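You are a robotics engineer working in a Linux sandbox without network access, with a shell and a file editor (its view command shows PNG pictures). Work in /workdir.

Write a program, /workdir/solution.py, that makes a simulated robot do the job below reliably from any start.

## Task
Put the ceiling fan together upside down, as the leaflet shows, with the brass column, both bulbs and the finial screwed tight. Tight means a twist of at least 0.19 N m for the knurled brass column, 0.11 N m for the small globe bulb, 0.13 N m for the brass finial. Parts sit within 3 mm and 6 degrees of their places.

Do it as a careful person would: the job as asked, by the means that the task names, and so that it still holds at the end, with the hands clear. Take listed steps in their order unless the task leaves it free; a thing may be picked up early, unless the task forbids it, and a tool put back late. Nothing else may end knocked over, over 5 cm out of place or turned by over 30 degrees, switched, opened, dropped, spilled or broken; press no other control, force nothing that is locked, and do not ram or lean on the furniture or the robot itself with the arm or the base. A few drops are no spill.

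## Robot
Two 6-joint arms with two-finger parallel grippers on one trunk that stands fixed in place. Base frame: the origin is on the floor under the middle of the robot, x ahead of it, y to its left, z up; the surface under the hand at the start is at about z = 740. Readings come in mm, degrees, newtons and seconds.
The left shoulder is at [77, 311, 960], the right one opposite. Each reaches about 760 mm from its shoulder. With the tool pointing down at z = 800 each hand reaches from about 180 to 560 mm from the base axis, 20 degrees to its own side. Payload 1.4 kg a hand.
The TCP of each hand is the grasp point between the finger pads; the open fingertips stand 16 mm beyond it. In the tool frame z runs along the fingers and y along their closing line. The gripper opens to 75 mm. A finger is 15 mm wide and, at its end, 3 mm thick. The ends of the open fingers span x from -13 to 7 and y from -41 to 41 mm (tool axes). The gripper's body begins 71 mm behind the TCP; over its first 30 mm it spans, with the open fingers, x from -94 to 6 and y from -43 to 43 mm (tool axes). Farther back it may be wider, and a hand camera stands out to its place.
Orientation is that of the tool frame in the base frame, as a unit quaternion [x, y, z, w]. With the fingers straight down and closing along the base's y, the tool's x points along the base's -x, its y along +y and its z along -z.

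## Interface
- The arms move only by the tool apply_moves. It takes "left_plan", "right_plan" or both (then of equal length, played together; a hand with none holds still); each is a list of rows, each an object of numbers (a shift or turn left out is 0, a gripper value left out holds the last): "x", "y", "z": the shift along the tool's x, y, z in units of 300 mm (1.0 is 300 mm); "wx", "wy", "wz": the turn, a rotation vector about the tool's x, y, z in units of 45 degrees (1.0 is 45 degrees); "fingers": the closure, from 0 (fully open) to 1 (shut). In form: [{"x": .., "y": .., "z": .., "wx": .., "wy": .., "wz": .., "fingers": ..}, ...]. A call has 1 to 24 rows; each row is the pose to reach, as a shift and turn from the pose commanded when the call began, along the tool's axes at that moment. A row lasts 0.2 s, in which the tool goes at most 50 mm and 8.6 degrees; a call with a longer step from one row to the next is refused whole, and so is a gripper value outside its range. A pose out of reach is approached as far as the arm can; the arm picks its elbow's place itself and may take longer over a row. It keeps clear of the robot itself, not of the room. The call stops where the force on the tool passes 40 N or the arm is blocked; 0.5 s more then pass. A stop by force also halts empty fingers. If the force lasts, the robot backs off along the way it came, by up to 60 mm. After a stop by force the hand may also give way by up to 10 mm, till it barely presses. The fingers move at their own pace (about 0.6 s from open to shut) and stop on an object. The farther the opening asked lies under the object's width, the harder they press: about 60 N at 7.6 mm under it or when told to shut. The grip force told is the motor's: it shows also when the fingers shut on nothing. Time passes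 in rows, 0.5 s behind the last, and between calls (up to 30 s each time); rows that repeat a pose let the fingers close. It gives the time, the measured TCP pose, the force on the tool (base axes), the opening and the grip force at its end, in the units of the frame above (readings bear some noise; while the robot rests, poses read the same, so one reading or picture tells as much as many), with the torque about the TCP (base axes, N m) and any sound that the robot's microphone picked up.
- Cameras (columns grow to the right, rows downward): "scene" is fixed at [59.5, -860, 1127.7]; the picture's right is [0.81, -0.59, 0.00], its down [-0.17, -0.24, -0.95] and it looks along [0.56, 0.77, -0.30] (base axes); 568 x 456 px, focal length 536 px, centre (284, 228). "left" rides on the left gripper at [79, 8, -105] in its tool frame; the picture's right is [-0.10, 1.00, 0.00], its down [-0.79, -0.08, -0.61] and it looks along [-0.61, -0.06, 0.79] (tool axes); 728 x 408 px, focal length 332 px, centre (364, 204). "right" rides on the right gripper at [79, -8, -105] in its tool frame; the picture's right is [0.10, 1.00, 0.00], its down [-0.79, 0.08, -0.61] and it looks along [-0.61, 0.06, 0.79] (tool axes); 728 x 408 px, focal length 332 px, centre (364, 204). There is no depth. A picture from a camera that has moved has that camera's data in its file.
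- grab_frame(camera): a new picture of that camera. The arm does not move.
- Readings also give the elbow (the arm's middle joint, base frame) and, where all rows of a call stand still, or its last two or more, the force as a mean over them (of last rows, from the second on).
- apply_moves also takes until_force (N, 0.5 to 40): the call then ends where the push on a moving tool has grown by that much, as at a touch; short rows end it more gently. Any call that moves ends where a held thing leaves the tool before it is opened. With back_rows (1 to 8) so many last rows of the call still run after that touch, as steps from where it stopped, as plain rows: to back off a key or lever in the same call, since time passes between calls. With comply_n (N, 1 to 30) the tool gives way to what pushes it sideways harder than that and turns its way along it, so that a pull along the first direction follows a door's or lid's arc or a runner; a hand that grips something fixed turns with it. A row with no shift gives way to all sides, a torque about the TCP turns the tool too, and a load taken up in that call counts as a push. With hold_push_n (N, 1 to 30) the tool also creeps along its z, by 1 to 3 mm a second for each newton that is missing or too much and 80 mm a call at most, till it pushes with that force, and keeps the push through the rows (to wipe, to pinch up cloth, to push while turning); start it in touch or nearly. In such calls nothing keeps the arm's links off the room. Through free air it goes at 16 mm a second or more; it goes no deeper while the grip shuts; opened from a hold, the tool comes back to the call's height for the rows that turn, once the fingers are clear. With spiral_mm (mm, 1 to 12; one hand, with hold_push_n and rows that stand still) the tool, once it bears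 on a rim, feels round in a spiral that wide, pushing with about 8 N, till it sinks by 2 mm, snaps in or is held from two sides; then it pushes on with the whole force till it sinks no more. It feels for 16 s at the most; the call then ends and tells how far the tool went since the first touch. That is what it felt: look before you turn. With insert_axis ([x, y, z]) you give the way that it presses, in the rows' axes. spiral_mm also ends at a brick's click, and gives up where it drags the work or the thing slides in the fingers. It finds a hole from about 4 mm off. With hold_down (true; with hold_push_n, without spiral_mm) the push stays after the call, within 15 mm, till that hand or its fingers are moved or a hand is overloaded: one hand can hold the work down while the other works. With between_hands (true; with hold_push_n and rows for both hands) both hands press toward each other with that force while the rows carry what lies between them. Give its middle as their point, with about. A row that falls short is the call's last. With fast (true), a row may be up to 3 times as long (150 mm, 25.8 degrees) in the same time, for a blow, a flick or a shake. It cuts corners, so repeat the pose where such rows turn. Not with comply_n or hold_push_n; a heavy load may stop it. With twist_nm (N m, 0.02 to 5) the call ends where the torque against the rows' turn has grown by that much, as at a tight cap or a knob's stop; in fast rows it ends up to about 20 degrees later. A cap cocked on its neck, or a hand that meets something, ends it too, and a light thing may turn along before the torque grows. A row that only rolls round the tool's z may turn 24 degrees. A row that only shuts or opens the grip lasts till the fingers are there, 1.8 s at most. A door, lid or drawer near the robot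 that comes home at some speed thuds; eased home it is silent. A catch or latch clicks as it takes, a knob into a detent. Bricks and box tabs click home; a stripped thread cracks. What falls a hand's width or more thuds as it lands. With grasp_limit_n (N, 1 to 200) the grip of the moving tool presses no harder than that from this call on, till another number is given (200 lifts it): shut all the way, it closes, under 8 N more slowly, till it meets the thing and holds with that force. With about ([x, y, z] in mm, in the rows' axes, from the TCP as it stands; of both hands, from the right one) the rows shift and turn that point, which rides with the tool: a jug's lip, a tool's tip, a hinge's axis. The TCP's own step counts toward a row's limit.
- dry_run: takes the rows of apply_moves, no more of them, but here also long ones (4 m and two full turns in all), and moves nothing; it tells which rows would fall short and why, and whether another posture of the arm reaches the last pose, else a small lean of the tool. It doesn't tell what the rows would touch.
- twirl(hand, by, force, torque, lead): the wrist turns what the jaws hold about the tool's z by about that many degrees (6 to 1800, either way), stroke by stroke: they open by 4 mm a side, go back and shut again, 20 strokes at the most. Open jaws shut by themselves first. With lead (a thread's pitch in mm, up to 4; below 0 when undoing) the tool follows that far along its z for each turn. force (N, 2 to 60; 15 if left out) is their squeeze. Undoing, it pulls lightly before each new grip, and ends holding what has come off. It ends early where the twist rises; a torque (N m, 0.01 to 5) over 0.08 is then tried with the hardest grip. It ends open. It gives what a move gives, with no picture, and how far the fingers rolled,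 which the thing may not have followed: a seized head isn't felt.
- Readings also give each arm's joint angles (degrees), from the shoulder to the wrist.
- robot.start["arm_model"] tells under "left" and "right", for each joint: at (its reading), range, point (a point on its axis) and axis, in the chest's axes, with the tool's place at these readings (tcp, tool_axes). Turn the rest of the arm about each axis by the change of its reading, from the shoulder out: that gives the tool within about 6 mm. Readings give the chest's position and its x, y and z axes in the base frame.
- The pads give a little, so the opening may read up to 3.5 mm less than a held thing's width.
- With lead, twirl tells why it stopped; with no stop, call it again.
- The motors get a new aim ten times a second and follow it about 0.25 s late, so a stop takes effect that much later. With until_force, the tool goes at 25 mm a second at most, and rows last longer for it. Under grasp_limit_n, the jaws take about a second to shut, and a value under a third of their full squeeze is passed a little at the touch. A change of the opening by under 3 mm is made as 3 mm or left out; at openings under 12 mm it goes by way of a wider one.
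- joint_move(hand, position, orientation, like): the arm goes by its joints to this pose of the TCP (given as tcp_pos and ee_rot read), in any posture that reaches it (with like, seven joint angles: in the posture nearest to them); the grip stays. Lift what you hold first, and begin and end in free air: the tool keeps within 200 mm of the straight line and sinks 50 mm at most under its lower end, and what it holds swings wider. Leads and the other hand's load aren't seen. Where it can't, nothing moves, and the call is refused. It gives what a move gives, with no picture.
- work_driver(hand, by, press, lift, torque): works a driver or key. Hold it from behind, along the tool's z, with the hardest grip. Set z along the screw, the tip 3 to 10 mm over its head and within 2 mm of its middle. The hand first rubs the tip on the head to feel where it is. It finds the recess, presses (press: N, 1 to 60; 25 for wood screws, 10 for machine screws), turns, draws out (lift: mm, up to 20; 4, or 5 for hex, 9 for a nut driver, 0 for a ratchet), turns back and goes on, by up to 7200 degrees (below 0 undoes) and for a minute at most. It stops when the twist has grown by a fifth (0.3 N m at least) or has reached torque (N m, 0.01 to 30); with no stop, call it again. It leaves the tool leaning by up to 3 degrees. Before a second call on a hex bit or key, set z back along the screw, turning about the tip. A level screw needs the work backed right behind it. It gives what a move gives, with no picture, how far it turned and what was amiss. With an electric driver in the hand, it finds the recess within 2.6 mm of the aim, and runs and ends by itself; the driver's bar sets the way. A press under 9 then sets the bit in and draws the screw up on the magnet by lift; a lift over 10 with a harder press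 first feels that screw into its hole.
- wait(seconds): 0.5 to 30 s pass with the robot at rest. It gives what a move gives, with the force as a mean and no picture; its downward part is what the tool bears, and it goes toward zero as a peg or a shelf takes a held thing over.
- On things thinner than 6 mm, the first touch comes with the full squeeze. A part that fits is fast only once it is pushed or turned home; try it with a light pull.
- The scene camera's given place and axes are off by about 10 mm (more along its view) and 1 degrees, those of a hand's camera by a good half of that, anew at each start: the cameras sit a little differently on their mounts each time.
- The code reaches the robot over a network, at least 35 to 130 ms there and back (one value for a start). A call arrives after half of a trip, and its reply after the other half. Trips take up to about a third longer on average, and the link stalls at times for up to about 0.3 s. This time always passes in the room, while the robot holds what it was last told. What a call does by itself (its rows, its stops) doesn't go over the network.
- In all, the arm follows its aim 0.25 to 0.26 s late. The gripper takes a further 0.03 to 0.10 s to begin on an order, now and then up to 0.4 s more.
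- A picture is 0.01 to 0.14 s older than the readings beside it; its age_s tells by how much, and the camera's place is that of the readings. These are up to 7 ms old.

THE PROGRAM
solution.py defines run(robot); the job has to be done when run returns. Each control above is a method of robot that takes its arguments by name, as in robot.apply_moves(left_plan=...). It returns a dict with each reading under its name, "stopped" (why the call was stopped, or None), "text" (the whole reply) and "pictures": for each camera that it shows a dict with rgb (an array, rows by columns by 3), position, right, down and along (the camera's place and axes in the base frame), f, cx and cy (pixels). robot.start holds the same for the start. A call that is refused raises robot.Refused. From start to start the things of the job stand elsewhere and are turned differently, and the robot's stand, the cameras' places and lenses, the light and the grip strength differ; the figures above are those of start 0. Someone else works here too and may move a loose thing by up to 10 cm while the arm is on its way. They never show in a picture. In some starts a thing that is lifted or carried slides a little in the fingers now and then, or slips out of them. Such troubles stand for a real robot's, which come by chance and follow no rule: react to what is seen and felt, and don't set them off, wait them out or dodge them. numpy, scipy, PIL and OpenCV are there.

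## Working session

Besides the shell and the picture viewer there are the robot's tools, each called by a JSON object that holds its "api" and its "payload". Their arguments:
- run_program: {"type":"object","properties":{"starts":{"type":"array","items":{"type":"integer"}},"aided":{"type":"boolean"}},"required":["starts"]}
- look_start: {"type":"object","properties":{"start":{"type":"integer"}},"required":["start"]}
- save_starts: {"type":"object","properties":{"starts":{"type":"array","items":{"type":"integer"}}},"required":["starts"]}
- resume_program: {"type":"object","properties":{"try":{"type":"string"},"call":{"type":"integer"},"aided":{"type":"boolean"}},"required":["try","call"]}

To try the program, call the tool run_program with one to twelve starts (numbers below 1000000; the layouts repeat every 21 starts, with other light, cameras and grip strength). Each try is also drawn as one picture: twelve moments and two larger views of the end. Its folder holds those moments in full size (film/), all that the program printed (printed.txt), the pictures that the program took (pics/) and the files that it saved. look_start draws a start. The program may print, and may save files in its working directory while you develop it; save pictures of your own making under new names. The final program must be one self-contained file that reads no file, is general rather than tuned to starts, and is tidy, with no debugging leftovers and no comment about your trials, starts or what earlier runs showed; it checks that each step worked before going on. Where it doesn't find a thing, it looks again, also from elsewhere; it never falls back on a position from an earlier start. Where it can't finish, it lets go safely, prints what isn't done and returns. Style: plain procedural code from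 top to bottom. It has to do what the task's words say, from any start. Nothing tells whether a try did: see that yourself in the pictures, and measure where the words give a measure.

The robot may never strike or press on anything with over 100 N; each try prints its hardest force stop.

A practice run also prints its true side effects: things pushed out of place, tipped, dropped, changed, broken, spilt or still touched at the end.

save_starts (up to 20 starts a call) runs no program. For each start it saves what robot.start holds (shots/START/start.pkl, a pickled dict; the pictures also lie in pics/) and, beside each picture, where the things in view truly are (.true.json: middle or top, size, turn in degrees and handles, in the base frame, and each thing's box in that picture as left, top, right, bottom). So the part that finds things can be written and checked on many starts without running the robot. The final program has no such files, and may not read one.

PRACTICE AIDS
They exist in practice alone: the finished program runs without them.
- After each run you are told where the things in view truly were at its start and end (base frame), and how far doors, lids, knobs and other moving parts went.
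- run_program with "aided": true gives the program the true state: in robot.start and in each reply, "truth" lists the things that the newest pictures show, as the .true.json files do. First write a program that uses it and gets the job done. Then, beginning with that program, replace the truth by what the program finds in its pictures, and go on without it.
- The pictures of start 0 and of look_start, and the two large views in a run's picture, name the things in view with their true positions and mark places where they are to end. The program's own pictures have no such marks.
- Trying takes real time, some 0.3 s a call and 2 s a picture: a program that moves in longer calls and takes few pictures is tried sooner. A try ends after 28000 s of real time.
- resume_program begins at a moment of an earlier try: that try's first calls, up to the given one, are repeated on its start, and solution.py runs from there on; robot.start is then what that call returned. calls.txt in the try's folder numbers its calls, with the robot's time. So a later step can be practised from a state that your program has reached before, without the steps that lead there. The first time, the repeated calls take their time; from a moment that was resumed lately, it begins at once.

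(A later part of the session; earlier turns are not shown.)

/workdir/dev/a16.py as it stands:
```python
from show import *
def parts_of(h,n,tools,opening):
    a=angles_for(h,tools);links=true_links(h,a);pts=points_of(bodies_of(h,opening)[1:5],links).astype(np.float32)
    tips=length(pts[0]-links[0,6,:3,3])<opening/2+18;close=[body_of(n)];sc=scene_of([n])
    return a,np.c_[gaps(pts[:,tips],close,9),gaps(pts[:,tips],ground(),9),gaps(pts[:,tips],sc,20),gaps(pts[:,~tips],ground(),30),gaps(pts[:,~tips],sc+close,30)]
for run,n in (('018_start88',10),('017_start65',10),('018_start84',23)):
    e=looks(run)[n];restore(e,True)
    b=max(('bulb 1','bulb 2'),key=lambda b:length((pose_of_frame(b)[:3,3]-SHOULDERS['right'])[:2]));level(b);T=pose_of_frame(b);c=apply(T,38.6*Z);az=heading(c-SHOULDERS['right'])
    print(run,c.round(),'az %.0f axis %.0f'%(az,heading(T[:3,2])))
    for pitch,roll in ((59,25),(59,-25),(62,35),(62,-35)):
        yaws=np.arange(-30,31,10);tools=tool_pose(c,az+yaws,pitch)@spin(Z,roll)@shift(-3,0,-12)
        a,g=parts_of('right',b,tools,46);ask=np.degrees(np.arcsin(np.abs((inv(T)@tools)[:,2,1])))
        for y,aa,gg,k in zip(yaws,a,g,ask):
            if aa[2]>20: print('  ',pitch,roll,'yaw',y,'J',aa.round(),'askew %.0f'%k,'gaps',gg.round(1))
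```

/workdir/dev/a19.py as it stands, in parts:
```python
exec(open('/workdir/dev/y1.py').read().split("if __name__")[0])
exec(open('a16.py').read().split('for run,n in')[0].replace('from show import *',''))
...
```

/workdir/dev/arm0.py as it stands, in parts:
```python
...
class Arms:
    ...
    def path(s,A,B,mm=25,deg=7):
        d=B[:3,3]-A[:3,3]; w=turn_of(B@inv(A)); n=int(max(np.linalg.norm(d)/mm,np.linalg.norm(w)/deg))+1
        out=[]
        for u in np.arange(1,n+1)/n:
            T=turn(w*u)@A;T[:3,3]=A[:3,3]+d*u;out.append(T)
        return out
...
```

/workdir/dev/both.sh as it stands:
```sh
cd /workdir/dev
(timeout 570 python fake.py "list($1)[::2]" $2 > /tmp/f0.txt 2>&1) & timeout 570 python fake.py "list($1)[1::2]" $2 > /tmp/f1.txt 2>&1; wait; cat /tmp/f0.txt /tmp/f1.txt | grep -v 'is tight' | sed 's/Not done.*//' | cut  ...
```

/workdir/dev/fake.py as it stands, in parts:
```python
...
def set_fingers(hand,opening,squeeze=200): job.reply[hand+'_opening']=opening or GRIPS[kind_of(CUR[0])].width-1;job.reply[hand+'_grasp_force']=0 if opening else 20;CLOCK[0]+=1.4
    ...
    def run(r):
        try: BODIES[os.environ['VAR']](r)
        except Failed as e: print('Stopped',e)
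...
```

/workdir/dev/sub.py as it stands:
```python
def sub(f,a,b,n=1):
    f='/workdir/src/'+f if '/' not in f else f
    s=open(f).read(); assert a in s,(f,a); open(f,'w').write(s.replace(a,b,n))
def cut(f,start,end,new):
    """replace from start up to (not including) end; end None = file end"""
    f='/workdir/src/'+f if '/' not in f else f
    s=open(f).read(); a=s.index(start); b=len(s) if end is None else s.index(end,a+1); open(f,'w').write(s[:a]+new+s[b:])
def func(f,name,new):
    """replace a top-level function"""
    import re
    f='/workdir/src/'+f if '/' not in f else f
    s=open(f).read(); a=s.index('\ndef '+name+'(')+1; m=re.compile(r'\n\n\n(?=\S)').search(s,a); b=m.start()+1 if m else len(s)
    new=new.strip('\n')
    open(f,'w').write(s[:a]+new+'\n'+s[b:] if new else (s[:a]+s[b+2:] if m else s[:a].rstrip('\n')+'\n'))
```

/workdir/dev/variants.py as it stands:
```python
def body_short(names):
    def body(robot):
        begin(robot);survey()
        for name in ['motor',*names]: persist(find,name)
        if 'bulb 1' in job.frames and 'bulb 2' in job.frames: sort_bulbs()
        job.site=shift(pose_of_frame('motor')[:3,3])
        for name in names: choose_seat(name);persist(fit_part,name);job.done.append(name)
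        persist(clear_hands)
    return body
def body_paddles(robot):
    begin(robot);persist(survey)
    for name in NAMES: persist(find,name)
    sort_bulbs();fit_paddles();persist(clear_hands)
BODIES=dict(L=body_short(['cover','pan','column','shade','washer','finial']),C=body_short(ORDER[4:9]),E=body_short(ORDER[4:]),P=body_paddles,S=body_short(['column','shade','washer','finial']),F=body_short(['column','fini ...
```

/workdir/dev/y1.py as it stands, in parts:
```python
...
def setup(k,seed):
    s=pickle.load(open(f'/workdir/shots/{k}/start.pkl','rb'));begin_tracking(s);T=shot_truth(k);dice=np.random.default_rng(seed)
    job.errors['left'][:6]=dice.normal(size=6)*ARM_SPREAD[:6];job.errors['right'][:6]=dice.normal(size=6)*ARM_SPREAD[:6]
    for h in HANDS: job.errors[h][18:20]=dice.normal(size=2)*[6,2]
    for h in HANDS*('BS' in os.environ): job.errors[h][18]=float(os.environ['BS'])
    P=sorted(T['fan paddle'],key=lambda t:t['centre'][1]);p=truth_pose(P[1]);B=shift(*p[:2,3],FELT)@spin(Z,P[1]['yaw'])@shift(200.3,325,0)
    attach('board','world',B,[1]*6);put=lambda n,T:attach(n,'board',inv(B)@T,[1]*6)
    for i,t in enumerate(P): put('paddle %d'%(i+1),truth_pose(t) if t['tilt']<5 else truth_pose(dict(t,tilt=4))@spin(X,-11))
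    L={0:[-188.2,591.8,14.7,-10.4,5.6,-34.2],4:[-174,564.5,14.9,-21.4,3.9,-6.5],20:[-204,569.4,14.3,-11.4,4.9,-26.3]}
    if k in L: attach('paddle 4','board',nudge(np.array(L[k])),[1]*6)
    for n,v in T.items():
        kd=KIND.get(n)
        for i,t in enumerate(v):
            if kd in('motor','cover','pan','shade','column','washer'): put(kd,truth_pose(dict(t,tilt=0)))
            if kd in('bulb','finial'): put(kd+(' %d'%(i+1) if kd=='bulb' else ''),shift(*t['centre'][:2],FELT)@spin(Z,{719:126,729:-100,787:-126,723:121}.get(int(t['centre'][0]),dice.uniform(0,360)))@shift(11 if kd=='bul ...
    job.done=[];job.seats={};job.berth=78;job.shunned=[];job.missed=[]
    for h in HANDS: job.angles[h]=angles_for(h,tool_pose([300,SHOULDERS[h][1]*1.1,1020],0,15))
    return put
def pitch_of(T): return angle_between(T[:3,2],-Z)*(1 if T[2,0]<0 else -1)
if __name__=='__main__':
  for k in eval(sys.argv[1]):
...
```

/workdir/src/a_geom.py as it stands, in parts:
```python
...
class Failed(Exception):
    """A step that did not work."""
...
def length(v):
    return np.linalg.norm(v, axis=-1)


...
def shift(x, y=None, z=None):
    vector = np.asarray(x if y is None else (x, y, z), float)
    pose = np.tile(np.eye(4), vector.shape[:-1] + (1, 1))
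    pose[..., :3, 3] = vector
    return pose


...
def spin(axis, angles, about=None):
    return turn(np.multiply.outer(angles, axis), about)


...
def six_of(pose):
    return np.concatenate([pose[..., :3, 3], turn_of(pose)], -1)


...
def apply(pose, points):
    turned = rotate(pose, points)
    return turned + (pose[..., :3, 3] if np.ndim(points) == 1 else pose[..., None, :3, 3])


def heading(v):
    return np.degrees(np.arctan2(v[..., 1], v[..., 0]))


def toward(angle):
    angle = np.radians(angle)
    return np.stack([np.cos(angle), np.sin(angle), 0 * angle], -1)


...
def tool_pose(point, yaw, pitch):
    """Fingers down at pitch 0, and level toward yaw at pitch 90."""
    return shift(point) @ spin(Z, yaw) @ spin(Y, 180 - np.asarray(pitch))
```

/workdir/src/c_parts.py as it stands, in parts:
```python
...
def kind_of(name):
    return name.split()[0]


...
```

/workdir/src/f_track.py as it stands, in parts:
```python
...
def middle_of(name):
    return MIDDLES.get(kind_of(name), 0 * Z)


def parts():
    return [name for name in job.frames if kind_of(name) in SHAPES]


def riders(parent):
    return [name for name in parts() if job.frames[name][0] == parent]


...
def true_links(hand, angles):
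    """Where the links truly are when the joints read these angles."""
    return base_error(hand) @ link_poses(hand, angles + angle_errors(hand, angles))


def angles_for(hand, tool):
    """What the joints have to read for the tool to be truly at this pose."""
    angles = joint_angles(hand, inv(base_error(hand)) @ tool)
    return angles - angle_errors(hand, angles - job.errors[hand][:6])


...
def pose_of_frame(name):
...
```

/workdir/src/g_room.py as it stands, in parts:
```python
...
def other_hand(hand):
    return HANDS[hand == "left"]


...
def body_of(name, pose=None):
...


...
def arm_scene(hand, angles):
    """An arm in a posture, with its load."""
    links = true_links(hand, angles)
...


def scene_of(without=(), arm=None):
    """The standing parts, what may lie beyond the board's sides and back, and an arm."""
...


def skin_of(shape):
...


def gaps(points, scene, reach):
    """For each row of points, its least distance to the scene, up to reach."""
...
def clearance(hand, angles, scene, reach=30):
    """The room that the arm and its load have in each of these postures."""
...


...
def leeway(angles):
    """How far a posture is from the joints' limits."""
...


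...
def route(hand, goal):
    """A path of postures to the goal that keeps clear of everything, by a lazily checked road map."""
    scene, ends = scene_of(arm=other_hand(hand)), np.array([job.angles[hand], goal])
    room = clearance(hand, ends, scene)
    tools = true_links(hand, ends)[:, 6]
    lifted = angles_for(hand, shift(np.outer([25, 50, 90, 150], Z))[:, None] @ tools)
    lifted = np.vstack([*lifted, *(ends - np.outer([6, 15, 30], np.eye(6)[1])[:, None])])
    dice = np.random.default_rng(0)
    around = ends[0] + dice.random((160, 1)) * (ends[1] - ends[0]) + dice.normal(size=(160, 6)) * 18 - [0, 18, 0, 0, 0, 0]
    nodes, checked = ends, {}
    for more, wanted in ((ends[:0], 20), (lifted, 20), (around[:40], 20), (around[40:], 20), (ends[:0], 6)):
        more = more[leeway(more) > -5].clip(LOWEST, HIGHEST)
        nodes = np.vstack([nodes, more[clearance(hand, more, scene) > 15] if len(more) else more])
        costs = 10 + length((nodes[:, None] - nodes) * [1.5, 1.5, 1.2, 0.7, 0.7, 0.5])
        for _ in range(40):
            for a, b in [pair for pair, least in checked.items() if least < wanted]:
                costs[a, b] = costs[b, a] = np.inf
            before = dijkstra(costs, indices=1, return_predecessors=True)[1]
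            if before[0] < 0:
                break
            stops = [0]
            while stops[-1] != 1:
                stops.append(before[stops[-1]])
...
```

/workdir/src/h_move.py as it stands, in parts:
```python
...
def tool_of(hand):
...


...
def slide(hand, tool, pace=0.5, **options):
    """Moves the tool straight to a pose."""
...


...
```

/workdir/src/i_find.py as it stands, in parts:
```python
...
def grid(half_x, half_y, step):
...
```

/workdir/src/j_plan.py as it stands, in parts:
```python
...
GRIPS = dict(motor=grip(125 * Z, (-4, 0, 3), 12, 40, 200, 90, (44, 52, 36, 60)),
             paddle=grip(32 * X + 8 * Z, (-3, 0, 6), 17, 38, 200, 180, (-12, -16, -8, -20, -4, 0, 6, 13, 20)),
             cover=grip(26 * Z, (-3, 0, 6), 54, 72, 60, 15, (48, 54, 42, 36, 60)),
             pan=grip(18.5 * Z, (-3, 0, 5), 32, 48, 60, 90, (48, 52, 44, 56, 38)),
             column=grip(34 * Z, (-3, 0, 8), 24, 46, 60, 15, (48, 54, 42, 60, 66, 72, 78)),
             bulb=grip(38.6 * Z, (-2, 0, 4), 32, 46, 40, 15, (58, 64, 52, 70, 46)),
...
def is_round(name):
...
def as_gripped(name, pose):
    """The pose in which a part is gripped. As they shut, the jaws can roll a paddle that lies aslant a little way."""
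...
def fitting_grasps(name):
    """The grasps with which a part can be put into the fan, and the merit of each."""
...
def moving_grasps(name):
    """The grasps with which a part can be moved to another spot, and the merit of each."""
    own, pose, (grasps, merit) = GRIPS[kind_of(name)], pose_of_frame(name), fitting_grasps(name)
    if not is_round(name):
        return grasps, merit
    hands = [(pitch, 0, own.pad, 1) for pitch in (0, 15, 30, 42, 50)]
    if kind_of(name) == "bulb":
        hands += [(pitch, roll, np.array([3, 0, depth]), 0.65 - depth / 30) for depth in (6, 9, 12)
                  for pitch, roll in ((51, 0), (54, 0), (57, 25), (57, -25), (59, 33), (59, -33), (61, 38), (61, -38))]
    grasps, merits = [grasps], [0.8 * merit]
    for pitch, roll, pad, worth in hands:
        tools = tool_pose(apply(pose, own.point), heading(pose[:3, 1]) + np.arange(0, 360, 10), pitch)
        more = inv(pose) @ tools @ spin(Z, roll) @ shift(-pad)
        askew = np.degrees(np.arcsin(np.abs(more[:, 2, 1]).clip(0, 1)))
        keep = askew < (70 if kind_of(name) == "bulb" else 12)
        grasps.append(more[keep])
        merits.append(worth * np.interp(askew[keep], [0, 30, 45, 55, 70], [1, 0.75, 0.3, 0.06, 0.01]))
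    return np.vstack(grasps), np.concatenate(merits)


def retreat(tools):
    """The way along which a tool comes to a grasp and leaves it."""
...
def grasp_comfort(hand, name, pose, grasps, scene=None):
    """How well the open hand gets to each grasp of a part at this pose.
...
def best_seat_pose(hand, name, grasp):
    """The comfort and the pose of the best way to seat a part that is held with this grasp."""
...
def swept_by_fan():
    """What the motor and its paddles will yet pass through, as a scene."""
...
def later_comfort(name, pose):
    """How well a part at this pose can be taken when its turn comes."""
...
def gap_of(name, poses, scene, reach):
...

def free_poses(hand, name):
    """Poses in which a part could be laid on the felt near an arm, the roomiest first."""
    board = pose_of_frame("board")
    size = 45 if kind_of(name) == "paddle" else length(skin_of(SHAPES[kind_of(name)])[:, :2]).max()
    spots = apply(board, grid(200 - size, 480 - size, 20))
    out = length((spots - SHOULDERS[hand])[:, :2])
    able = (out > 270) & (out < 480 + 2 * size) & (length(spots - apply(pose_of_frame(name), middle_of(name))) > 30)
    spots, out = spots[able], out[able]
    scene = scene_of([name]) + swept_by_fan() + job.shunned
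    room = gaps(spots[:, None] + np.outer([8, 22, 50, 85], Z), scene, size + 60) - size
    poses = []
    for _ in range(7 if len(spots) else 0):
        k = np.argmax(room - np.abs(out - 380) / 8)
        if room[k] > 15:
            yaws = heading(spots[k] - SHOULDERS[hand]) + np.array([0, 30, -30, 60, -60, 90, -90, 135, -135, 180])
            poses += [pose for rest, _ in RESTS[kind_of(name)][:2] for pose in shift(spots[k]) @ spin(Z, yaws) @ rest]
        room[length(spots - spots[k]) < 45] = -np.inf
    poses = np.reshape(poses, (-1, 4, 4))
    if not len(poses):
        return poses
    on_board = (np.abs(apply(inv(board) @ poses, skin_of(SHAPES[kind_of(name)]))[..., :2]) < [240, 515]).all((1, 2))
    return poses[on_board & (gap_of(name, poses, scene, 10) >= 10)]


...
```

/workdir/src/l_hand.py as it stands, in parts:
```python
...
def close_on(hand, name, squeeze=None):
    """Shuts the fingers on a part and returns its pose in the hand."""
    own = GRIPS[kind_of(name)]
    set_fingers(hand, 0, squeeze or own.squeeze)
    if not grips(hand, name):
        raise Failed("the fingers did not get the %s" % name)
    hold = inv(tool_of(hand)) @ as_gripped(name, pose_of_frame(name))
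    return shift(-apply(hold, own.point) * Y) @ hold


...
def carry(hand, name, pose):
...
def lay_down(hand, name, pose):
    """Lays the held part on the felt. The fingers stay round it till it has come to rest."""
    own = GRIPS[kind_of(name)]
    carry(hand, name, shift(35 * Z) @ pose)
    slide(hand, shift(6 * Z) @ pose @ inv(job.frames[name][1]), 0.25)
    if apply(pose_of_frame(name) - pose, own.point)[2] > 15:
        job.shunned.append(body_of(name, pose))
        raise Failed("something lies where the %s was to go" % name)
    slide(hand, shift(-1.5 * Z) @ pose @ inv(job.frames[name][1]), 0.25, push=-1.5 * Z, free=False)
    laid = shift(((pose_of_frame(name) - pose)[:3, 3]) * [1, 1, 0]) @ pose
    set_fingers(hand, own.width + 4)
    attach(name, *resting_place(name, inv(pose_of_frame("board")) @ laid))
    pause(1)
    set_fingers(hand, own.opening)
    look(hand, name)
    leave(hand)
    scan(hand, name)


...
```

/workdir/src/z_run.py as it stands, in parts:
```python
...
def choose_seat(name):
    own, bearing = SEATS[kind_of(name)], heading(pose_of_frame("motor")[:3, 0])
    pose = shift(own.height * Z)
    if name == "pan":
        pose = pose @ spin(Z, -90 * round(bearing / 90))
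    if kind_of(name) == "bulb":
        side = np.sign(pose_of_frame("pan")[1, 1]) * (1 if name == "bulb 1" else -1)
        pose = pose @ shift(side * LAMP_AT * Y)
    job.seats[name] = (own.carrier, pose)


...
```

```bash
cd /workdir/dev; cat > a20.py <<'E'
exec(open('/workdir/dev/y1.py').read().split("if __name__")[0])
exec(open('a16.py').read().split('for run,n in')[0].replace('from show import *',''))
os.environ['BS']='-13'
setup(4,104);n='paddle 4';T=as_gripped(n,pose_of_frame(n));print(six_of(pose_of_frame(n)),job.errors['left'][:6])
G,m=fitting_grasps(n);G=np.vstack([G,tool_pose(GRIPS['paddle'].point,0,np.array([28,36,44]))@shift(-GRIPS['paddle'].pad)])
a,g=parts_of('left',n,T@G,38);gc=grasp_comfort('left',n,pose_of_frame(n),G)
for k in range(len(G)):
    if abs(a[k,5])<118:
        t=T@G[k];st=shift(np.multiply.outer(LIFTS,retreat(t)))@t
        print('%4.0f'%pitch_of(G[k]),a[k].round(),g[k].round(1),'%.2f'%gc[k],'lee',leeway(angles_for('left',st)).round())
setup(2,102);n='pan';T=pose_of_frame(n);print(six_of(T))
for d in (0,4,8):
  G=tool_pose(GRIPS['pan'].point,np.repeat([0,90,180,270],4),np.tile([52,56,58,60],4))@shift(-GRIPS['pan'].pad-d*Z);a,g=parts_of('left',n,T@G,48);gc=grasp_comfort('left',n,T,G)
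  for k in range(len(G)):
    if abs(a[k,4])<30 and abs(a[k,5])<60: print(d,'%4.0f'%pitch_of(G[k]),a[k].round(),g[k].round(1),'%.2f'%gc[k])
E
timeout 550 python a20.py
```

```text
[410.01 514.5  763.9  -21.4    3.9   -6.5 ] [ 0.28  0.34 -0.37 -0.03  0.    0.11]
 -12 [25. 86. 14. 98.  0. 33.] [-0.8  9.  20.  30.   3.6] 0.00 lee [-10. -13. -16.]
 -16 [ 25.  87.  14. 101.  -1.  33.] [-5.4  9.  20.  29.7 -1.5] 0.00 lee [-13. -15. -18.]
  -8 [26. 85. 14. 96.  3. 34.] [ 5.1  9.  20.  30.   9.2] 0.00 lee [ -8. -10. -13.]
 -20 [ 24.  88.  14. 103.  -3.  32.] [-5.6  9.  20.  27.6 -5.1] 0.00 lee [-15. -18. -21.]
  -4 [27. 78. 28. 86.  5. 35.] [ 7.9  9.  20.  30.  13.5] 0.00 lee [  2.  -8. -11.]
   0 [28. 70. 43. 76.  7. 35.] [ 8.  9. 20. 30. 14.] 0.00 lee [12.  7. -1.]
   6 [29. 62. 57. 64. 10. 36.] [ 7.8  9.  20.  30.  14.6] 0.74 lee [24. 19. 13.]
  13 [30. 55. 70. 53. 14. 36.] [ 7.6  9.  20.  30.  15.3] 0.73 lee [35. 31. 25.]
  20 [32. 50. 80. 43. 19. 36.] [ 7.7  9.  20.  30.  17.2] 0.73 lee [45. 41. 36.]
  28 [34. 45. 91. 31. 24. 36.] [ 8.2  9.  20.  30.  19.7] 0.72 lee [57. 53. 48.]
  36 [ 36.  41. 100.  19.  29.  35.] [ 8.5  9.  20.  30.  19.7] 0.71 lee [59. 59. 59.]
  44 [ 38.  39. 109.   6.  34.  33.] [ 8.5  9.  20.  30.  15.4] 0.71 lee [54. 54. 53.]
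[ 743.  397.  749.   -0.   -0. -179.]
0   52 [ 9. 89. 16. 25.  7.  4.] [ 2.   5.  20.   8.7 -1.6] 0.00
0   56 [ 9. 79. 38.  8.  8.  3.] [ 2.3  5.3 20.  -2.4 -1.8] 0.00
0   58 [ 9. 77. 43.  3.  8.  3.] [ 2.4  5.4 20.  -8.  -1.5] 0.00
0   60 [ 9. 76. 48. -2.  8.  3.] [  2.6   5.6  20.  -13.5  -1.8] 0.00
4   52 [ 9. 83. 26. 20.  7.  4.] [ 4.5  7.5 20.  11.2 -1.9] 0.00
4   56 [ 9. 77. 41.  7.  8.  3.] [ 4.5  7.5 20.  -0.1 -1.5] 0.00
4   58 [ 9. 76. 46.  2.  8.  3.] [ 4.6  7.6 20.  -5.9 -1.4] 0.00
4   60 [ 9. 75. 50. -3.  8.  3.] [  4.6   7.6  20.  -11.5  -1.7] 0.00
8   52 [ 9. 80. 31. 18.  7.  4.] [ 6.9  9.  20.  13.6 -1.6] 0.00
8   56 [ 9. 76. 44.  6.  8.  3.] [ 6.8  9.  20.   2.1 -1. ] 0.00
8   58 [ 9. 74. 49.  1.  8.  3.] [ 6.7  9.  20.  -3.7 -1.8] 0.00
8   60 [ 9. 73. 53. -4.  8.  3.] [ 6.6  9.  20.  -9.5 -1.8] 0.00
```

```bash
cd /workdir/dev; cat > a21.py <<'E'
import os,sys;os.environ['BS']='-13';sys.argv=['x','[]','100']
exec(open('fake.py').read())
setup(4,104);job.last_seen={};job.shunned=[]
def begin(robot): pass
class Stop(Exception): pass
def move_aside(n): raise Stop()
try: run(None)
except Stop: pass
n='paddle 4';print({p:pose_of_frame(p)[:2,3].round().astype(int).tolist() for p in parts()})
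G,m=moving_grasps(n);gc=m*grasp_comfort('left',n,pose_of_frame(n),G);print([(round(pitch_of(g)),round(x,2),round(best_seat_pose('left',n,g)[0],2)) for g,x in zip(G,gc) if x>0])
P=free_poses('left',n);print(len(P),[six_of(p)[[0,1,5]].round().astype(int).tolist() for p in P])
for p in P: print((gc*grasp_comfort('left',n,p,G)).max().round(2),later_comfort(n,p).round(2))
E
timeout 550 python a21.py
```

```text
{'board': [584, -50], 'paddle 1': [528, -45], 'paddle 2': [547, 26], 'paddle 3': [476, 45], 'paddle 4': [410, 514], 'motor': [502, 0], 'cover': [532, -462], 'pan': [740, 340], 'shade': [743, -467], 'washer': [401, 347], 'column': [395, -5], 'bulb 1': [473, 422], 'bulb 2': [414, -399], 'finial': [456, 342]}
[(6, np.float64(0.34), np.float64(0.0)), (13, np.float64(0.3), np.float64(0.0)), (20, np.float64(0.26), np.float64(0.0))]
0 []
```

```bash
cd /workdir/dev; cat >> a21.py <<'E'
board=pose_of_frame('board');scene=scene_of([n])+swept_by_fan()
spots=apply(board,grid(220,500,20));spots=spots[spots[:,1]>60]
poses=(shift(spots)[:,None]@spin(Z,np.arange(0,360,15))@RESTS['paddle'][0][0]).reshape(-1,4,4)
sk=skin_of(SHAPES['paddle']);t=time.time()
ob=(np.abs(apply(inv(board)@poses,sk))[...,:2]<[240,515]).all((1,2));poses=poses[ob];print(len(poses),len(sk))
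g=gap_of(n,poses,scene,10);print((g>=10).sum(),(g>=5).sum(),time.time()-t)
g2=gap_of(n,poses,scene_of([n]),10);print('without sweep',(g2>=10).sum())
for p in poses[g>=5][::4]: print(six_of(p)[[0,1,5]].round(),apply(p,170*X)[:2].round(),(gc*grasp_comfort('left',n,p,G)).max().round(2),later_comfort(n,p).round(2))
E
timeout 550 python a21.py | tail -n +4 | head -50
```

```text
5133 431
1453 1676 5.520959377288818
without sweep 1462
[689. -77. 120.] [604.  70.] 0.0 0.0
[484. 190. -44.] [604.  70.] 0.25 0.33
[744. -50. 135.] [624.  70.] 0.0 0.0
[539. 217. -59.] [624.  70.] 0.23 0.32
[ 644. -100.   90.] [644.  70.] 0.0 0.0
[791. -15. 150.] [644.  70.] 0.0 0.0
[ 791.  155. -149.] [644.  70.] 0.0 0.0
[600. 234. -74.] [644.  70.] 0.0 0.0
[620. -94.  75.] [664.  70.] 0.0 0.0
[784. -50. 135.] [664.  70.] 0.0 0.0
[ 749.  217. -119.] [664.  70.] 0.0 0.0
[579. 217. -59.] [664.  70.] 0.0 0.0
[640. -94.  75.] [684.  70.] 0.0 0.0
[804. -50. 135.] [684.  70.] 0.0 0.0
[684. 240. -89.] [684.  70.] 0.0 0.0
[537. 155. -30.] [684.  70.] 0.0 0.0
[ 704. -100.   90.] [704.  70.] 0.0 0.0
[ 748.  234. -104.] [704.  70.] 0.0 0.0
[584. 190. -44.] [704.  70.] 0.0 0.0
[639. -77.  60.] [724.  70.] 0.0 0.0
[809. -77. 120.] [724.  70.] 0.0 0.0
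[680. 234. -74.] [724.  70.] 0.0 0.0
[560. 114. -15.] [724.  70.] 0.0 0.0
[ 744. -100.   90.] [744.  70.] 0.0 0.0
[700. 234. -74.] [744.  70.] 0.0 0.0
[ 764. -100.   90.] [764.  70.] 0.0 0.0
[731.   5. 150.] [584.  90.] 0.0 0.0
[648. -74. 105.] [604.  90.] 0.0 0.0
[768.  46. 165.] [604.  90.] 0.0 0.0
[457. 175. -30.] [604.  90.] 0.0 0.0
[744. -30. 135.] [624.  90.] 0.0 0.0
[ 668.  254. -104.] [624.  90.] 0.0 0.0
[504. 210. -44.] [624.  90.] 0.28 0.38
[688. -74. 105.] [644.  90.] 0.0 0.0
[808.  46. 165.] [644.  90.] 0.0 0.0
[ 764.  210. -134.] [644.  90.] 0.0 0.0
[600. 254. -74.] [644.  90.] 0.0 0.0
[480. 134. -15.] [644.  90.] 0.13 0.18
[749. -57. 120.] [664.  90.] 0.0 0.0
[ 784.  210. -134.] [664.  90.] 0.0 0.0
[579. 237. -59.] [664.  90.] 0.0 0.0
[599. -57.  60.] [684.  90.] 0.0 0.0
[769. -57. 120.] [684.  90.] 0.0 0.0
[684. 260. -89.] [684.  90.] 0.0 0.0
[537. 175. -30.] [684.  90.] 0.07 0.09
[704. -80.  90.] [704.  90.] 0.0 0.0
[660. 254. -74.] [704.  90.] 0.0 0.0Exception ignored on flushing sys.stdout:
BrokenPipeError: [Errno 32] Broken pipe
```

```bash
cd /workdir; cat > /tmp/e6.py <<'E'
import sys;sys.path.insert(0,'/workdir/dev')
from sub import *
func('j_plan.py','free_poses','''
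def free_poses(hand, name):
    """Poses in which a part could be laid on the felt near an arm, those with most room round the grip first."""
    board, skin_points = pose_of_frame("board"), skin_of(SHAPES[kind_of(name)])
    size = 25 if kind_of(name) == "paddle" else length(skin_points[:, :2]).max()
    rests = [shift(-apply(rest, GRIPS[kind_of(name)].point) * [1, 1, 0]) @ rest for rest, _ in RESTS[kind_of(name)][:2]]
    spots = apply(board, grid(200 - size, 480 - size, 20))
    out = length((spots - SHOULDERS[hand])[:, :2])
    able = (out > 270) & (out < 480 + 2 * size) & (length(spots - apply(pose_of_frame(name), middle_of(name))) > 30)
    spots, out = spots[able], out[able]
    scene = scene_of([name]) + swept_by_fan() + job.shunned
    room = gaps(spots[:, None] + np.outer([8, 22, 50, 85], Z), scene, size + 60) - size
    poses = []
    for _ in range(14 if kind_of(name) == "paddle" else 8):
        if room.max(initial=0) > 15:
            k = np.argmax(np.where(room > 15, room - np.abs(out - 380) / 8, -np.inf))
            yaws = heading(spots[k] - SHOULDERS[hand]) + np.array([0, 30, -30, 60, -60, 90, -90, 135, -135, 180])
            poses += [pose for rest in rests for pose in shift(spots[k]) @ spin(Z, yaws) @ rest]
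            room[length(spots - spots[k]) < 45] = 0
    return [pose for pose in poses if (np.abs(apply(inv(board) @ pose, skin_points)[:, :2]) < [240, 515]).all()
            and gap_of(name, pose, scene, 10) >= 10]
''')
sub('j_plan.py','''    if not is_round(name):
        return grasps, merit
''','''    if name == "pan":
        shallow = tool_pose(own.point, np.arange(0, 360, own.step), 54) @ shift(-own.pad - 7 * Z)
        return np.vstack([grasps, shallow]), np.r_[merit, np.full(len(shallow), 0.2)]
    if not is_round(name):
        return grasps, merit
''')
E
python /tmp/e6.py; cd dev; sed -i '/^board=pose_of/,$d' a21.py; echo "t=time.time();print(plan_move(n)[0],time.time()-t)" >> a21.py; sed -i 's/^def move_aside(n): raise Stop()/def move_aside(n):\n    if n=="paddle 4": raise Stop()/' a21.py; timeout 500 python a21.py | cut -c1-600 | head -40
```

```text
{'board': [584, -50], 'paddle 1': [528, -45], 'paddle 2': [547, 26], 'paddle 3': [476, 45], 'paddle 4': [410, 514], 'motor': [502, 0], 'cover': [532, -462], 'pan': [740, 340], 'shade': [743, -467], 'washer': [401, 347], 'column': [395, -5], 'bulb 1': [473, 422], 'bulb 2': [414, -399], 'finial': [456, 342]}
[(6, np.float64(0.34), np.float64(0.0)), (13, np.float64(0.3), np.float64(0.0)), (20, np.float64(0.26), np.float64(0.0))]
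3 [[562, 427, -79], [586, 423, -124], [524, 387, -83]]
0.0 0.0
0.0 0.36
0.28 0.65
left 0.11208939552307129
```

```bash
cd /workdir; BS=-13 bash dev/both.sh "range(21)" 100 330 | grep -v "cpu [0-9]* s: *$"
```

```text
0 robot 1135 s, cpu 21 s: B1 askew 46 depth 12
2 robot 1149 s, cpu 20 s: B1 askew 44 depth 12
4 robot 1188 s, cpu 24 s: B2 askew 25 depth 12 | P4 -0.00 | LIMIT left -9.2 travel carry | LIMIT left -7.7 slide lay_down | LIMIT left -7.7 rise leave | P4->[524 387] | B1 l0.16(g0.23 s1.00 p70) | LIMIT right -8.5 travel approach
6 robot 1110 s, cpu 23 s: B1 askew 38 depth 4 | B2 askew 10 depth 12
8 robot 1132 s, cpu 21 s: B2 askew 39 depth 9 | B2 l0.05(g0.83 s0.09 p70)
Trying again at 0 s, as no free way for the left arm.
10 robot 1204 s, cpu 26 s: FAILED route no free way for the left arm | cover->[523 371]^
12 robot 1087 s, cpu 20 s: finial r0.13(g0.22 s0.99 p50)
14 robot 1127 s, cpu 22 s: B1 askew 43 depth 12
16 robot 1145 s, cpu 21 s: B2 askew 53 depth 12
1 robot 1158 s, cpu 32 s: B1 askew 38 depth 4 | B2 askew 38 depth 4 | B1 r0.18(g0.41 s0.64 p70)
3 robot 1097 s, cpu 21 s: B2 askew 38 depth 4
7 robot 1117 s, cpu 21 s: B2 askew 56 depth 4 | P1 r0.18(g0.76 s0.39 p-4)
11 robot 1176 s, cpu 24 s: B2 askew 45 depth 12
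13 robot 1109 s, cpu 19 s: P3 l0.17(g0.56 s0.38 p-8) | B2 askew 56 depth 4
17 robot 1111 s, cpu 22 s: B1 askew 25 depth 9 | B2 askew 47 depth 12
19 robot 1120 s, cpu 18 s: B2 askew 38 depth 4
```

```bash
cd /workdir; BS=11 bash dev/both.sh "range(21)" 200 330 | grep -v "cpu [0-9]* s: *$"
```

```text
0 robot 1149 s, cpu 21 s: B1 askew 40 depth 9 | B2 -0.00 | B2->[ 423 -249]
2 robot 1122 s, cpu 26 s: B1 askew 20 depth 12
4 robot 1165 s, cpu 24 s: B2 askew 20 depth 12
8 robot 1058 s, cpu 21 s: finial r0.20(g0.34 s0.99 p50)
10 robot 1124 s, cpu 25 s: B2 askew 38 depth 4
12 robot 1042 s, cpu 26 s: B2 askew 38 depth 4 | B1 r0.09(g0.18 s0.56 p64) | B2 l0.17(g0.88 s0.28 p70)
14 robot 1130 s, cpu 27 s: B1 askew 40 depth 12
18 robot 1092 s, cpu 22 s: B1 askew 38 depth 4
11 robot 1124 s, cpu 23 s: NEAR right motor -2.7 rise take washer
13 robot 1152 s, cpu 29 s: B1 askew 38 depth 4
15 robot 1094 s, cpu 32 s: B2 askew 38 depth 4
17 robot 1038 s, cpu 32 s: finial l0.19(g0.32 s1.00 p50)
```

```bash
cd /workdir; cat > /tmp/e7.py <<'E'
import sys;sys.path.insert(0,'/workdir/dev')
from sub import *
cut('l_hand.py','''    own = GRIPS[kind_of(name)]
    carry(hand, name, shift(35 * Z) @ pose)''','''    set_fingers(hand, own.width + 4)''','''    own, goal = GRIPS[kind_of(name)], as_gripped(name, pose)
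    carry(hand, name, shift(35 * Z) @ goal)
    slide(hand, shift(6 * Z) @ goal @ inv(job.frames[name][1]), 0.25)
    if apply(pose_of_frame(name) - goal, own.point)[2] > 15:
        job.shunned.append(body_of(name, pose))
        raise Failed("something lies where the %s was to go" % name)
    slide(hand, shift(-1.5 * Z) @ goal @ inv(job.frames[name][1]), 0.25, push=-1.5 * Z, free=False)
    laid = shift(apply(pose_of_frame(name) - goal, own.point) * [1, 1, 0]) @ pose
''')
E
python /tmp/e7.py; cd dev; cat > a22.py <<'E'
import os,sys;k,seed=int(sys.argv[1]),int(sys.argv[2]);sys.argv=['x','[]','100']
exec(open('fake.py').read())
setup(k,k+seed);job.last_seen={};job.shunned=[]
def begin(robot): pass
class Stop(Exception): pass
_r=route
def route(h,g):
    try: return _r(h,g)
    except Failed: raise Stop(h,g)
try: run(None)
except Stop as e:
    h,g=e.args;print(h,riders(h),job.angles[h].round(),g.round(),'other',job.angles[other_hand(h)].round(),six_of(tool_of(h)).round(),six_of(true_links(h,g)[6]).round())
    for a in (job.angles[h],g,*angles_for(h,shift(np.outer([10,25,50,90],Z))@tool_of(h)),*angles_for(h,shift(np.outer([10,25,50,90],Z))@true_links(h,g)[6])):
        print(a.round(),'lee %.0f'%leeway(a),[(n,clearance(h,a,sc).round(1).item()) for n,sc in [(n,[body_of(n)]) for n in parts() if n not in riders(h)]+[('arm',arm_scene(other_hand(h),job.angles[other_hand(h)])),('ped',[(PEDESTAL,np.eye(4))])] if clearance(h,a,sc)<clearance(h,a,[])],clearance(h,a,[]).round(1))
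E
BS=-13 timeout 250 python a22.py 10 100 | grep -v tight;  timeout 250 python a22.py 20 0 | grep -v tight; timeout 250 python a22.py 10 0 | grep -v tight
```

```text
left ['cover'] [-22.  33. 122. -24.  -3.  -5.] [-35.  24.  86.  21.   2.  -1.] other [-11.  -2.  95.  80.  -1. -10.] [484. 138. 786.  17. 131.  -8.] [476.  -5. 977.  40. 127. -18.]
[-22.  33. 122. -24.  -3.  -5.] lee 53 [('motor', 2.2)] 9.4
[-35.  24.  86.  21.   2.  -1.] lee 64 [('motor', 28.6)] 30.0
[-22.  32. 122. -22.  -3.  -5.] lee 53 [('paddle 3', 16.3), ('motor', -4.7)] 19.3
[-22.  29. 122. -19.  -3.  -5.] lee 53 [('paddle 2', 21.6), ('paddle 3', 18.9), ('motor', -7.1)] 30.0
[-22.  25. 120. -14.  -3.  -5.] lee 55 [('paddle 2', 12.6), ('paddle 3', 22.2), ('motor', 5.1)] 30.0
[-22.  20. 117.  -5.  -3.  -5.] lee 58 [('paddle 2', 0.8), ('paddle 3', 27.9), ('motor', 17.2)] 30.0
[-35.  24.  84.  23.   2.  -1.] lee 62 [] 30.0
[-35.  24.  81.  27.   2.  -1.] lee 59 [] 30.0
[-35.  24.  75.  32.   2.  -1.] lee 53 [] 30.0
[-35.  25.  63.  42.   2.  -1.] lee 41 [] 30.0
left ['cover'] [-11.  29. 119. -16.  14.  14.] [-34.  20.  91.  19.   4.   5.] other [-10.  -2.  98.  73.  -2. -10.] [510. 178. 816.  34. 128. -15.] [473.   4. 977.  46. 125. -20.]
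[-11.  29. 119. -16.  14.  14.] lee 56 [('paddle 2', 16.8), ('motor', 27.8)] 30.0
[-34.  20.  91.  19.   4.   5.] lee 69 [('motor', 28.6)] 30.0
[-11.  27. 119. -14.  14.  14.] lee 56 [('paddle 2', 7.0), ('motor', 27.8)] 30.0
[-11.  25. 118. -11.  14.  14.] lee 57 [('paddle 2', 5.4)] 30.0
[-11.  21. 116.  -6.  14.  14.] lee 59 [('paddle 2', -3.1)] 30.0
[-11.  17. 111.   3.  14.  14.] lee 64 [] 30.0
[-34.  20.  89.  21.   4.   5.] lee 67 [] 30.0
[-34.  19.  86.  24.   4.   5.] lee 64 [] 30.0
[-34.  19.  80.  30.   4.   5.] lee 58 [] 30.0
[-34.  21.  69.  40.   4.   5.] lee 47 [] 30.0
right ['bulb 1'] [ 17.  56.  69.  60.   3. -33.] [52. 31. 88. 11. 58. 36.] other [11. -3. 99. 75.  2. 11.] [ 467. -203.  779.   78. -158.    3.] [468.  38. 971.  10. 110.  -7.]
[ 17.  56.  69.  60.   3. -33.] lee 28 [('pan', 9.8)] 10.4
[52. 31. 88. 11. 58. 36.] lee 30 [('pan', 25.3), ('column', 15.4)] 30.0
[ 17.  55.  68.  61.   3. -33.] lee 27 [('paddle 4', 18.9), ('pan', 4.5)] 20.5
[ 17.  53.  67.  64.   3. -33.] lee 24 [('paddle 4', 22.0), ('cover', 21.6), ('pan', 5.0)] 30.0
[ 17.  52.  65.  68.   3. -33.] lee 20 [('pan', 6.5)] 30.0
[ 17.  50.  59.  76.   3. -33.] lee 12 [('pan', 27.0)] 30.0
[52. 30. 87. 13. 58. 36.] lee 30 [('column', 17.0)] 30.0
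[52. 30. 84. 16. 58. 36.] lee 30 [('column', 23.2)] 30.0
[52. 29. 80. 21. 58. 36.] lee 30 [('column', 24.5)] 30.0
[52. 29. 71. 30. 57. 36.] lee 31 [] 30.0
```

```bash
cd /workdir; cat > /tmp/e8.py <<'E'
import sys;sys.path.insert(0,'/workdir/dev')
from sub import *
sub('g_room.py','''    dice = np.random.default_rng(0)
''','''    steps = np.vstack([far * toward(np.arange(0, 360, 45)) + up * Z for far in (35, 75) for up in (4, 100)])
    aside = np.vstack(angles_for(hand, shift(steps)[:, None] @ tools))
    dice = np.random.default_rng(0)
''')
sub('g_room.py','(around[:40], 20), (around[40:], 20)','(around[:40], 20), (aside, 20), (around[40:], 20)')
E
python /tmp/e8.py; cd dev; BS=-13 timeout 250 python fake.py "[10,4]" 100 | grep -v tight;  timeout 250 python fake.py "[20,10]" 0 | grep -v tight
```

```text
Trying again at 0 s, as no free way for the left arm.
10 robot 1203 s, cpu 29 s: FAILED route no free way for the left arm | cover->[523 371]^
4 robot 1186 s, cpu 24 s: B2 askew 25 depth 12 | P4 -0.00 | P4->[524 387] | B1 l0.16(g0.23 s1.00 p70) | LIMIT right -8.5 travel approach
20 robot 1054 s, cpu 24 s: 
10 robot 1111 s, cpu 23 s: B2 askew 38 depth 4 | B1 r0.09(g0.18 s0.77 p70)
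```

```bash
cd /workdir; sed -i 's/for up in (4, 100)/for up in (10, 100)/' src/g_room.py; cd dev; BS=-13 timeout 250 python fake.py "[10]" 100 | grep -v tight;  timeout 250 python fake.py "[20,10]" 0 | grep -v tight; cd ..; bash dev/both.sh "range(21)" 300 330 | grep -v "cpu [0-9]* s: *$"
```

```text
Trying again at 0 s, as no free way for the left arm.
10 robot 1203 s, cpu 26 s: FAILED route no free way for the left arm | cover->[523 371]^
Trying again at 0 s, as no free way for the left arm.
20 robot 1084 s, cpu 23 s: FAILED route no free way for the left arm | cover->[469 278]^
10 robot 1111 s, cpu 24 s: B2 askew 38 depth 4 | B1 r0.09(g0.18 s0.77 p70)
0 robot 1146 s, cpu 22 s: B1 askew 40 depth 12 | B2 r0.06(g0.10 s0.89 p70)
2 robot 1126 s, cpu 29 s: B1 askew 16 depth 12
4 robot 1155 s, cpu 25 s: B2 askew 25 depth 12 | P4 l0.07(g0.41 s0.31 p0)
6 robot 1102 s, cpu 23 s: B1 askew 38 depth 4 | B2 askew 47 depth 9
8 robot 1083 s, cpu 26 s: B1 askew 47 depth 4
12 robot 1067 s, cpu 28 s: B2 l0.14(g0.84 s0.25 p70) | finial r0.16(g0.27 s0.99 p50)
14 robot 1139 s, cpu 30 s: B1 askew 46 depth 9 | P1 r0.19(g0.70 s0.34 p-8)
Trying again at 0 s, as no free way for the left arm.
20 robot 1107 s, cpu 23 s: FAILED route no free way for the left arm | cover->[469 278]^
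3 robot 1099 s, cpu 25 s: B1 askew 38 depth 4 | B2 askew 38 depth 4
5 robot 1132 s, cpu 23 s: P1 r0.19(g0.86 s0.37 p-4)
9 robot 1145 s, cpu 27 s: B2 askew 38 depth 4
11 robot 1178 s, cpu 30 s: B1 askew 38 depth 4 | B2 askew 38 depth 4
Trying again at 0 s, as no free way for the right arm.
13 robot 1136 s, cpu 29 s: FAILED route no free way for the right arm
Trying again at 0 s, as no free way for the left arm.
15 robot 1128 s, cpu 35 s: B2 askew 28 depth 9 | B1 askew 47 depth 4 | FAILED route no free way for the left arm | cover->[482 348]^
Trying again at 0 s, as no free way for the left arm.
17 robot 1151 s, cpu 28 s: B1 askew 38 depth 6 | B2 askew 10 depth 12 | FAILED route no free way for the left arm | cover->[482 348]^
19 robot 1133 s, cpu 27 s: B2 askew 33 depth 9 | B2 l0.06(g0.64 s0.14 p70)
```

```bash
cd /workdir; sed -i 's/        for _ in range(40):\n            for a, b/XX/' src/g_room.py; python - <<'E'
import sys;sys.path.insert(0,'/workdir/dev')
from sub import *
sub('g_room.py','for _ in range(40):','for _ in range(20 + 2 * len(nodes)):')
sub('g_room.py','(lifted, 20), (around[:40], 20), (aside, 20), (around[40:], 20)','(lifted, 20), (aside, 20), (around[:40], 20), (around[40:], 20)')
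sub('g_room.py','for up in (10, 100)','for up in (0, 10, 100)')
E
cd dev; (BS=-13 timeout 250 python fake.py "[10]" 100 | grep -v tight;  timeout 250 python fake.py "[20,10]" 0 | grep -v tight) & timeout 400 python fake.py "[20,13,15,17]" 300 | grep -v tight; wait
```

```text
10 robot 1171 s, cpu 39 s: 
20 robot 1052 s, cpu 47 s: 
10 robot 1108 s, cpu 47 s: B2 askew 38 depth 4 | B1 r0.09(g0.18 s0.77 p70)
20 robot 1075 s, cpu 46 s: 
13 robot 1132 s, cpu 42 s: 
15 robot 1095 s, cpu 56 s: B2 askew 28 depth 9 | B1 askew 47 depth 4
17 robot 1121 s, cpu 63 s: B1 askew 38 depth 6 | B2 askew 10 depth 12
```

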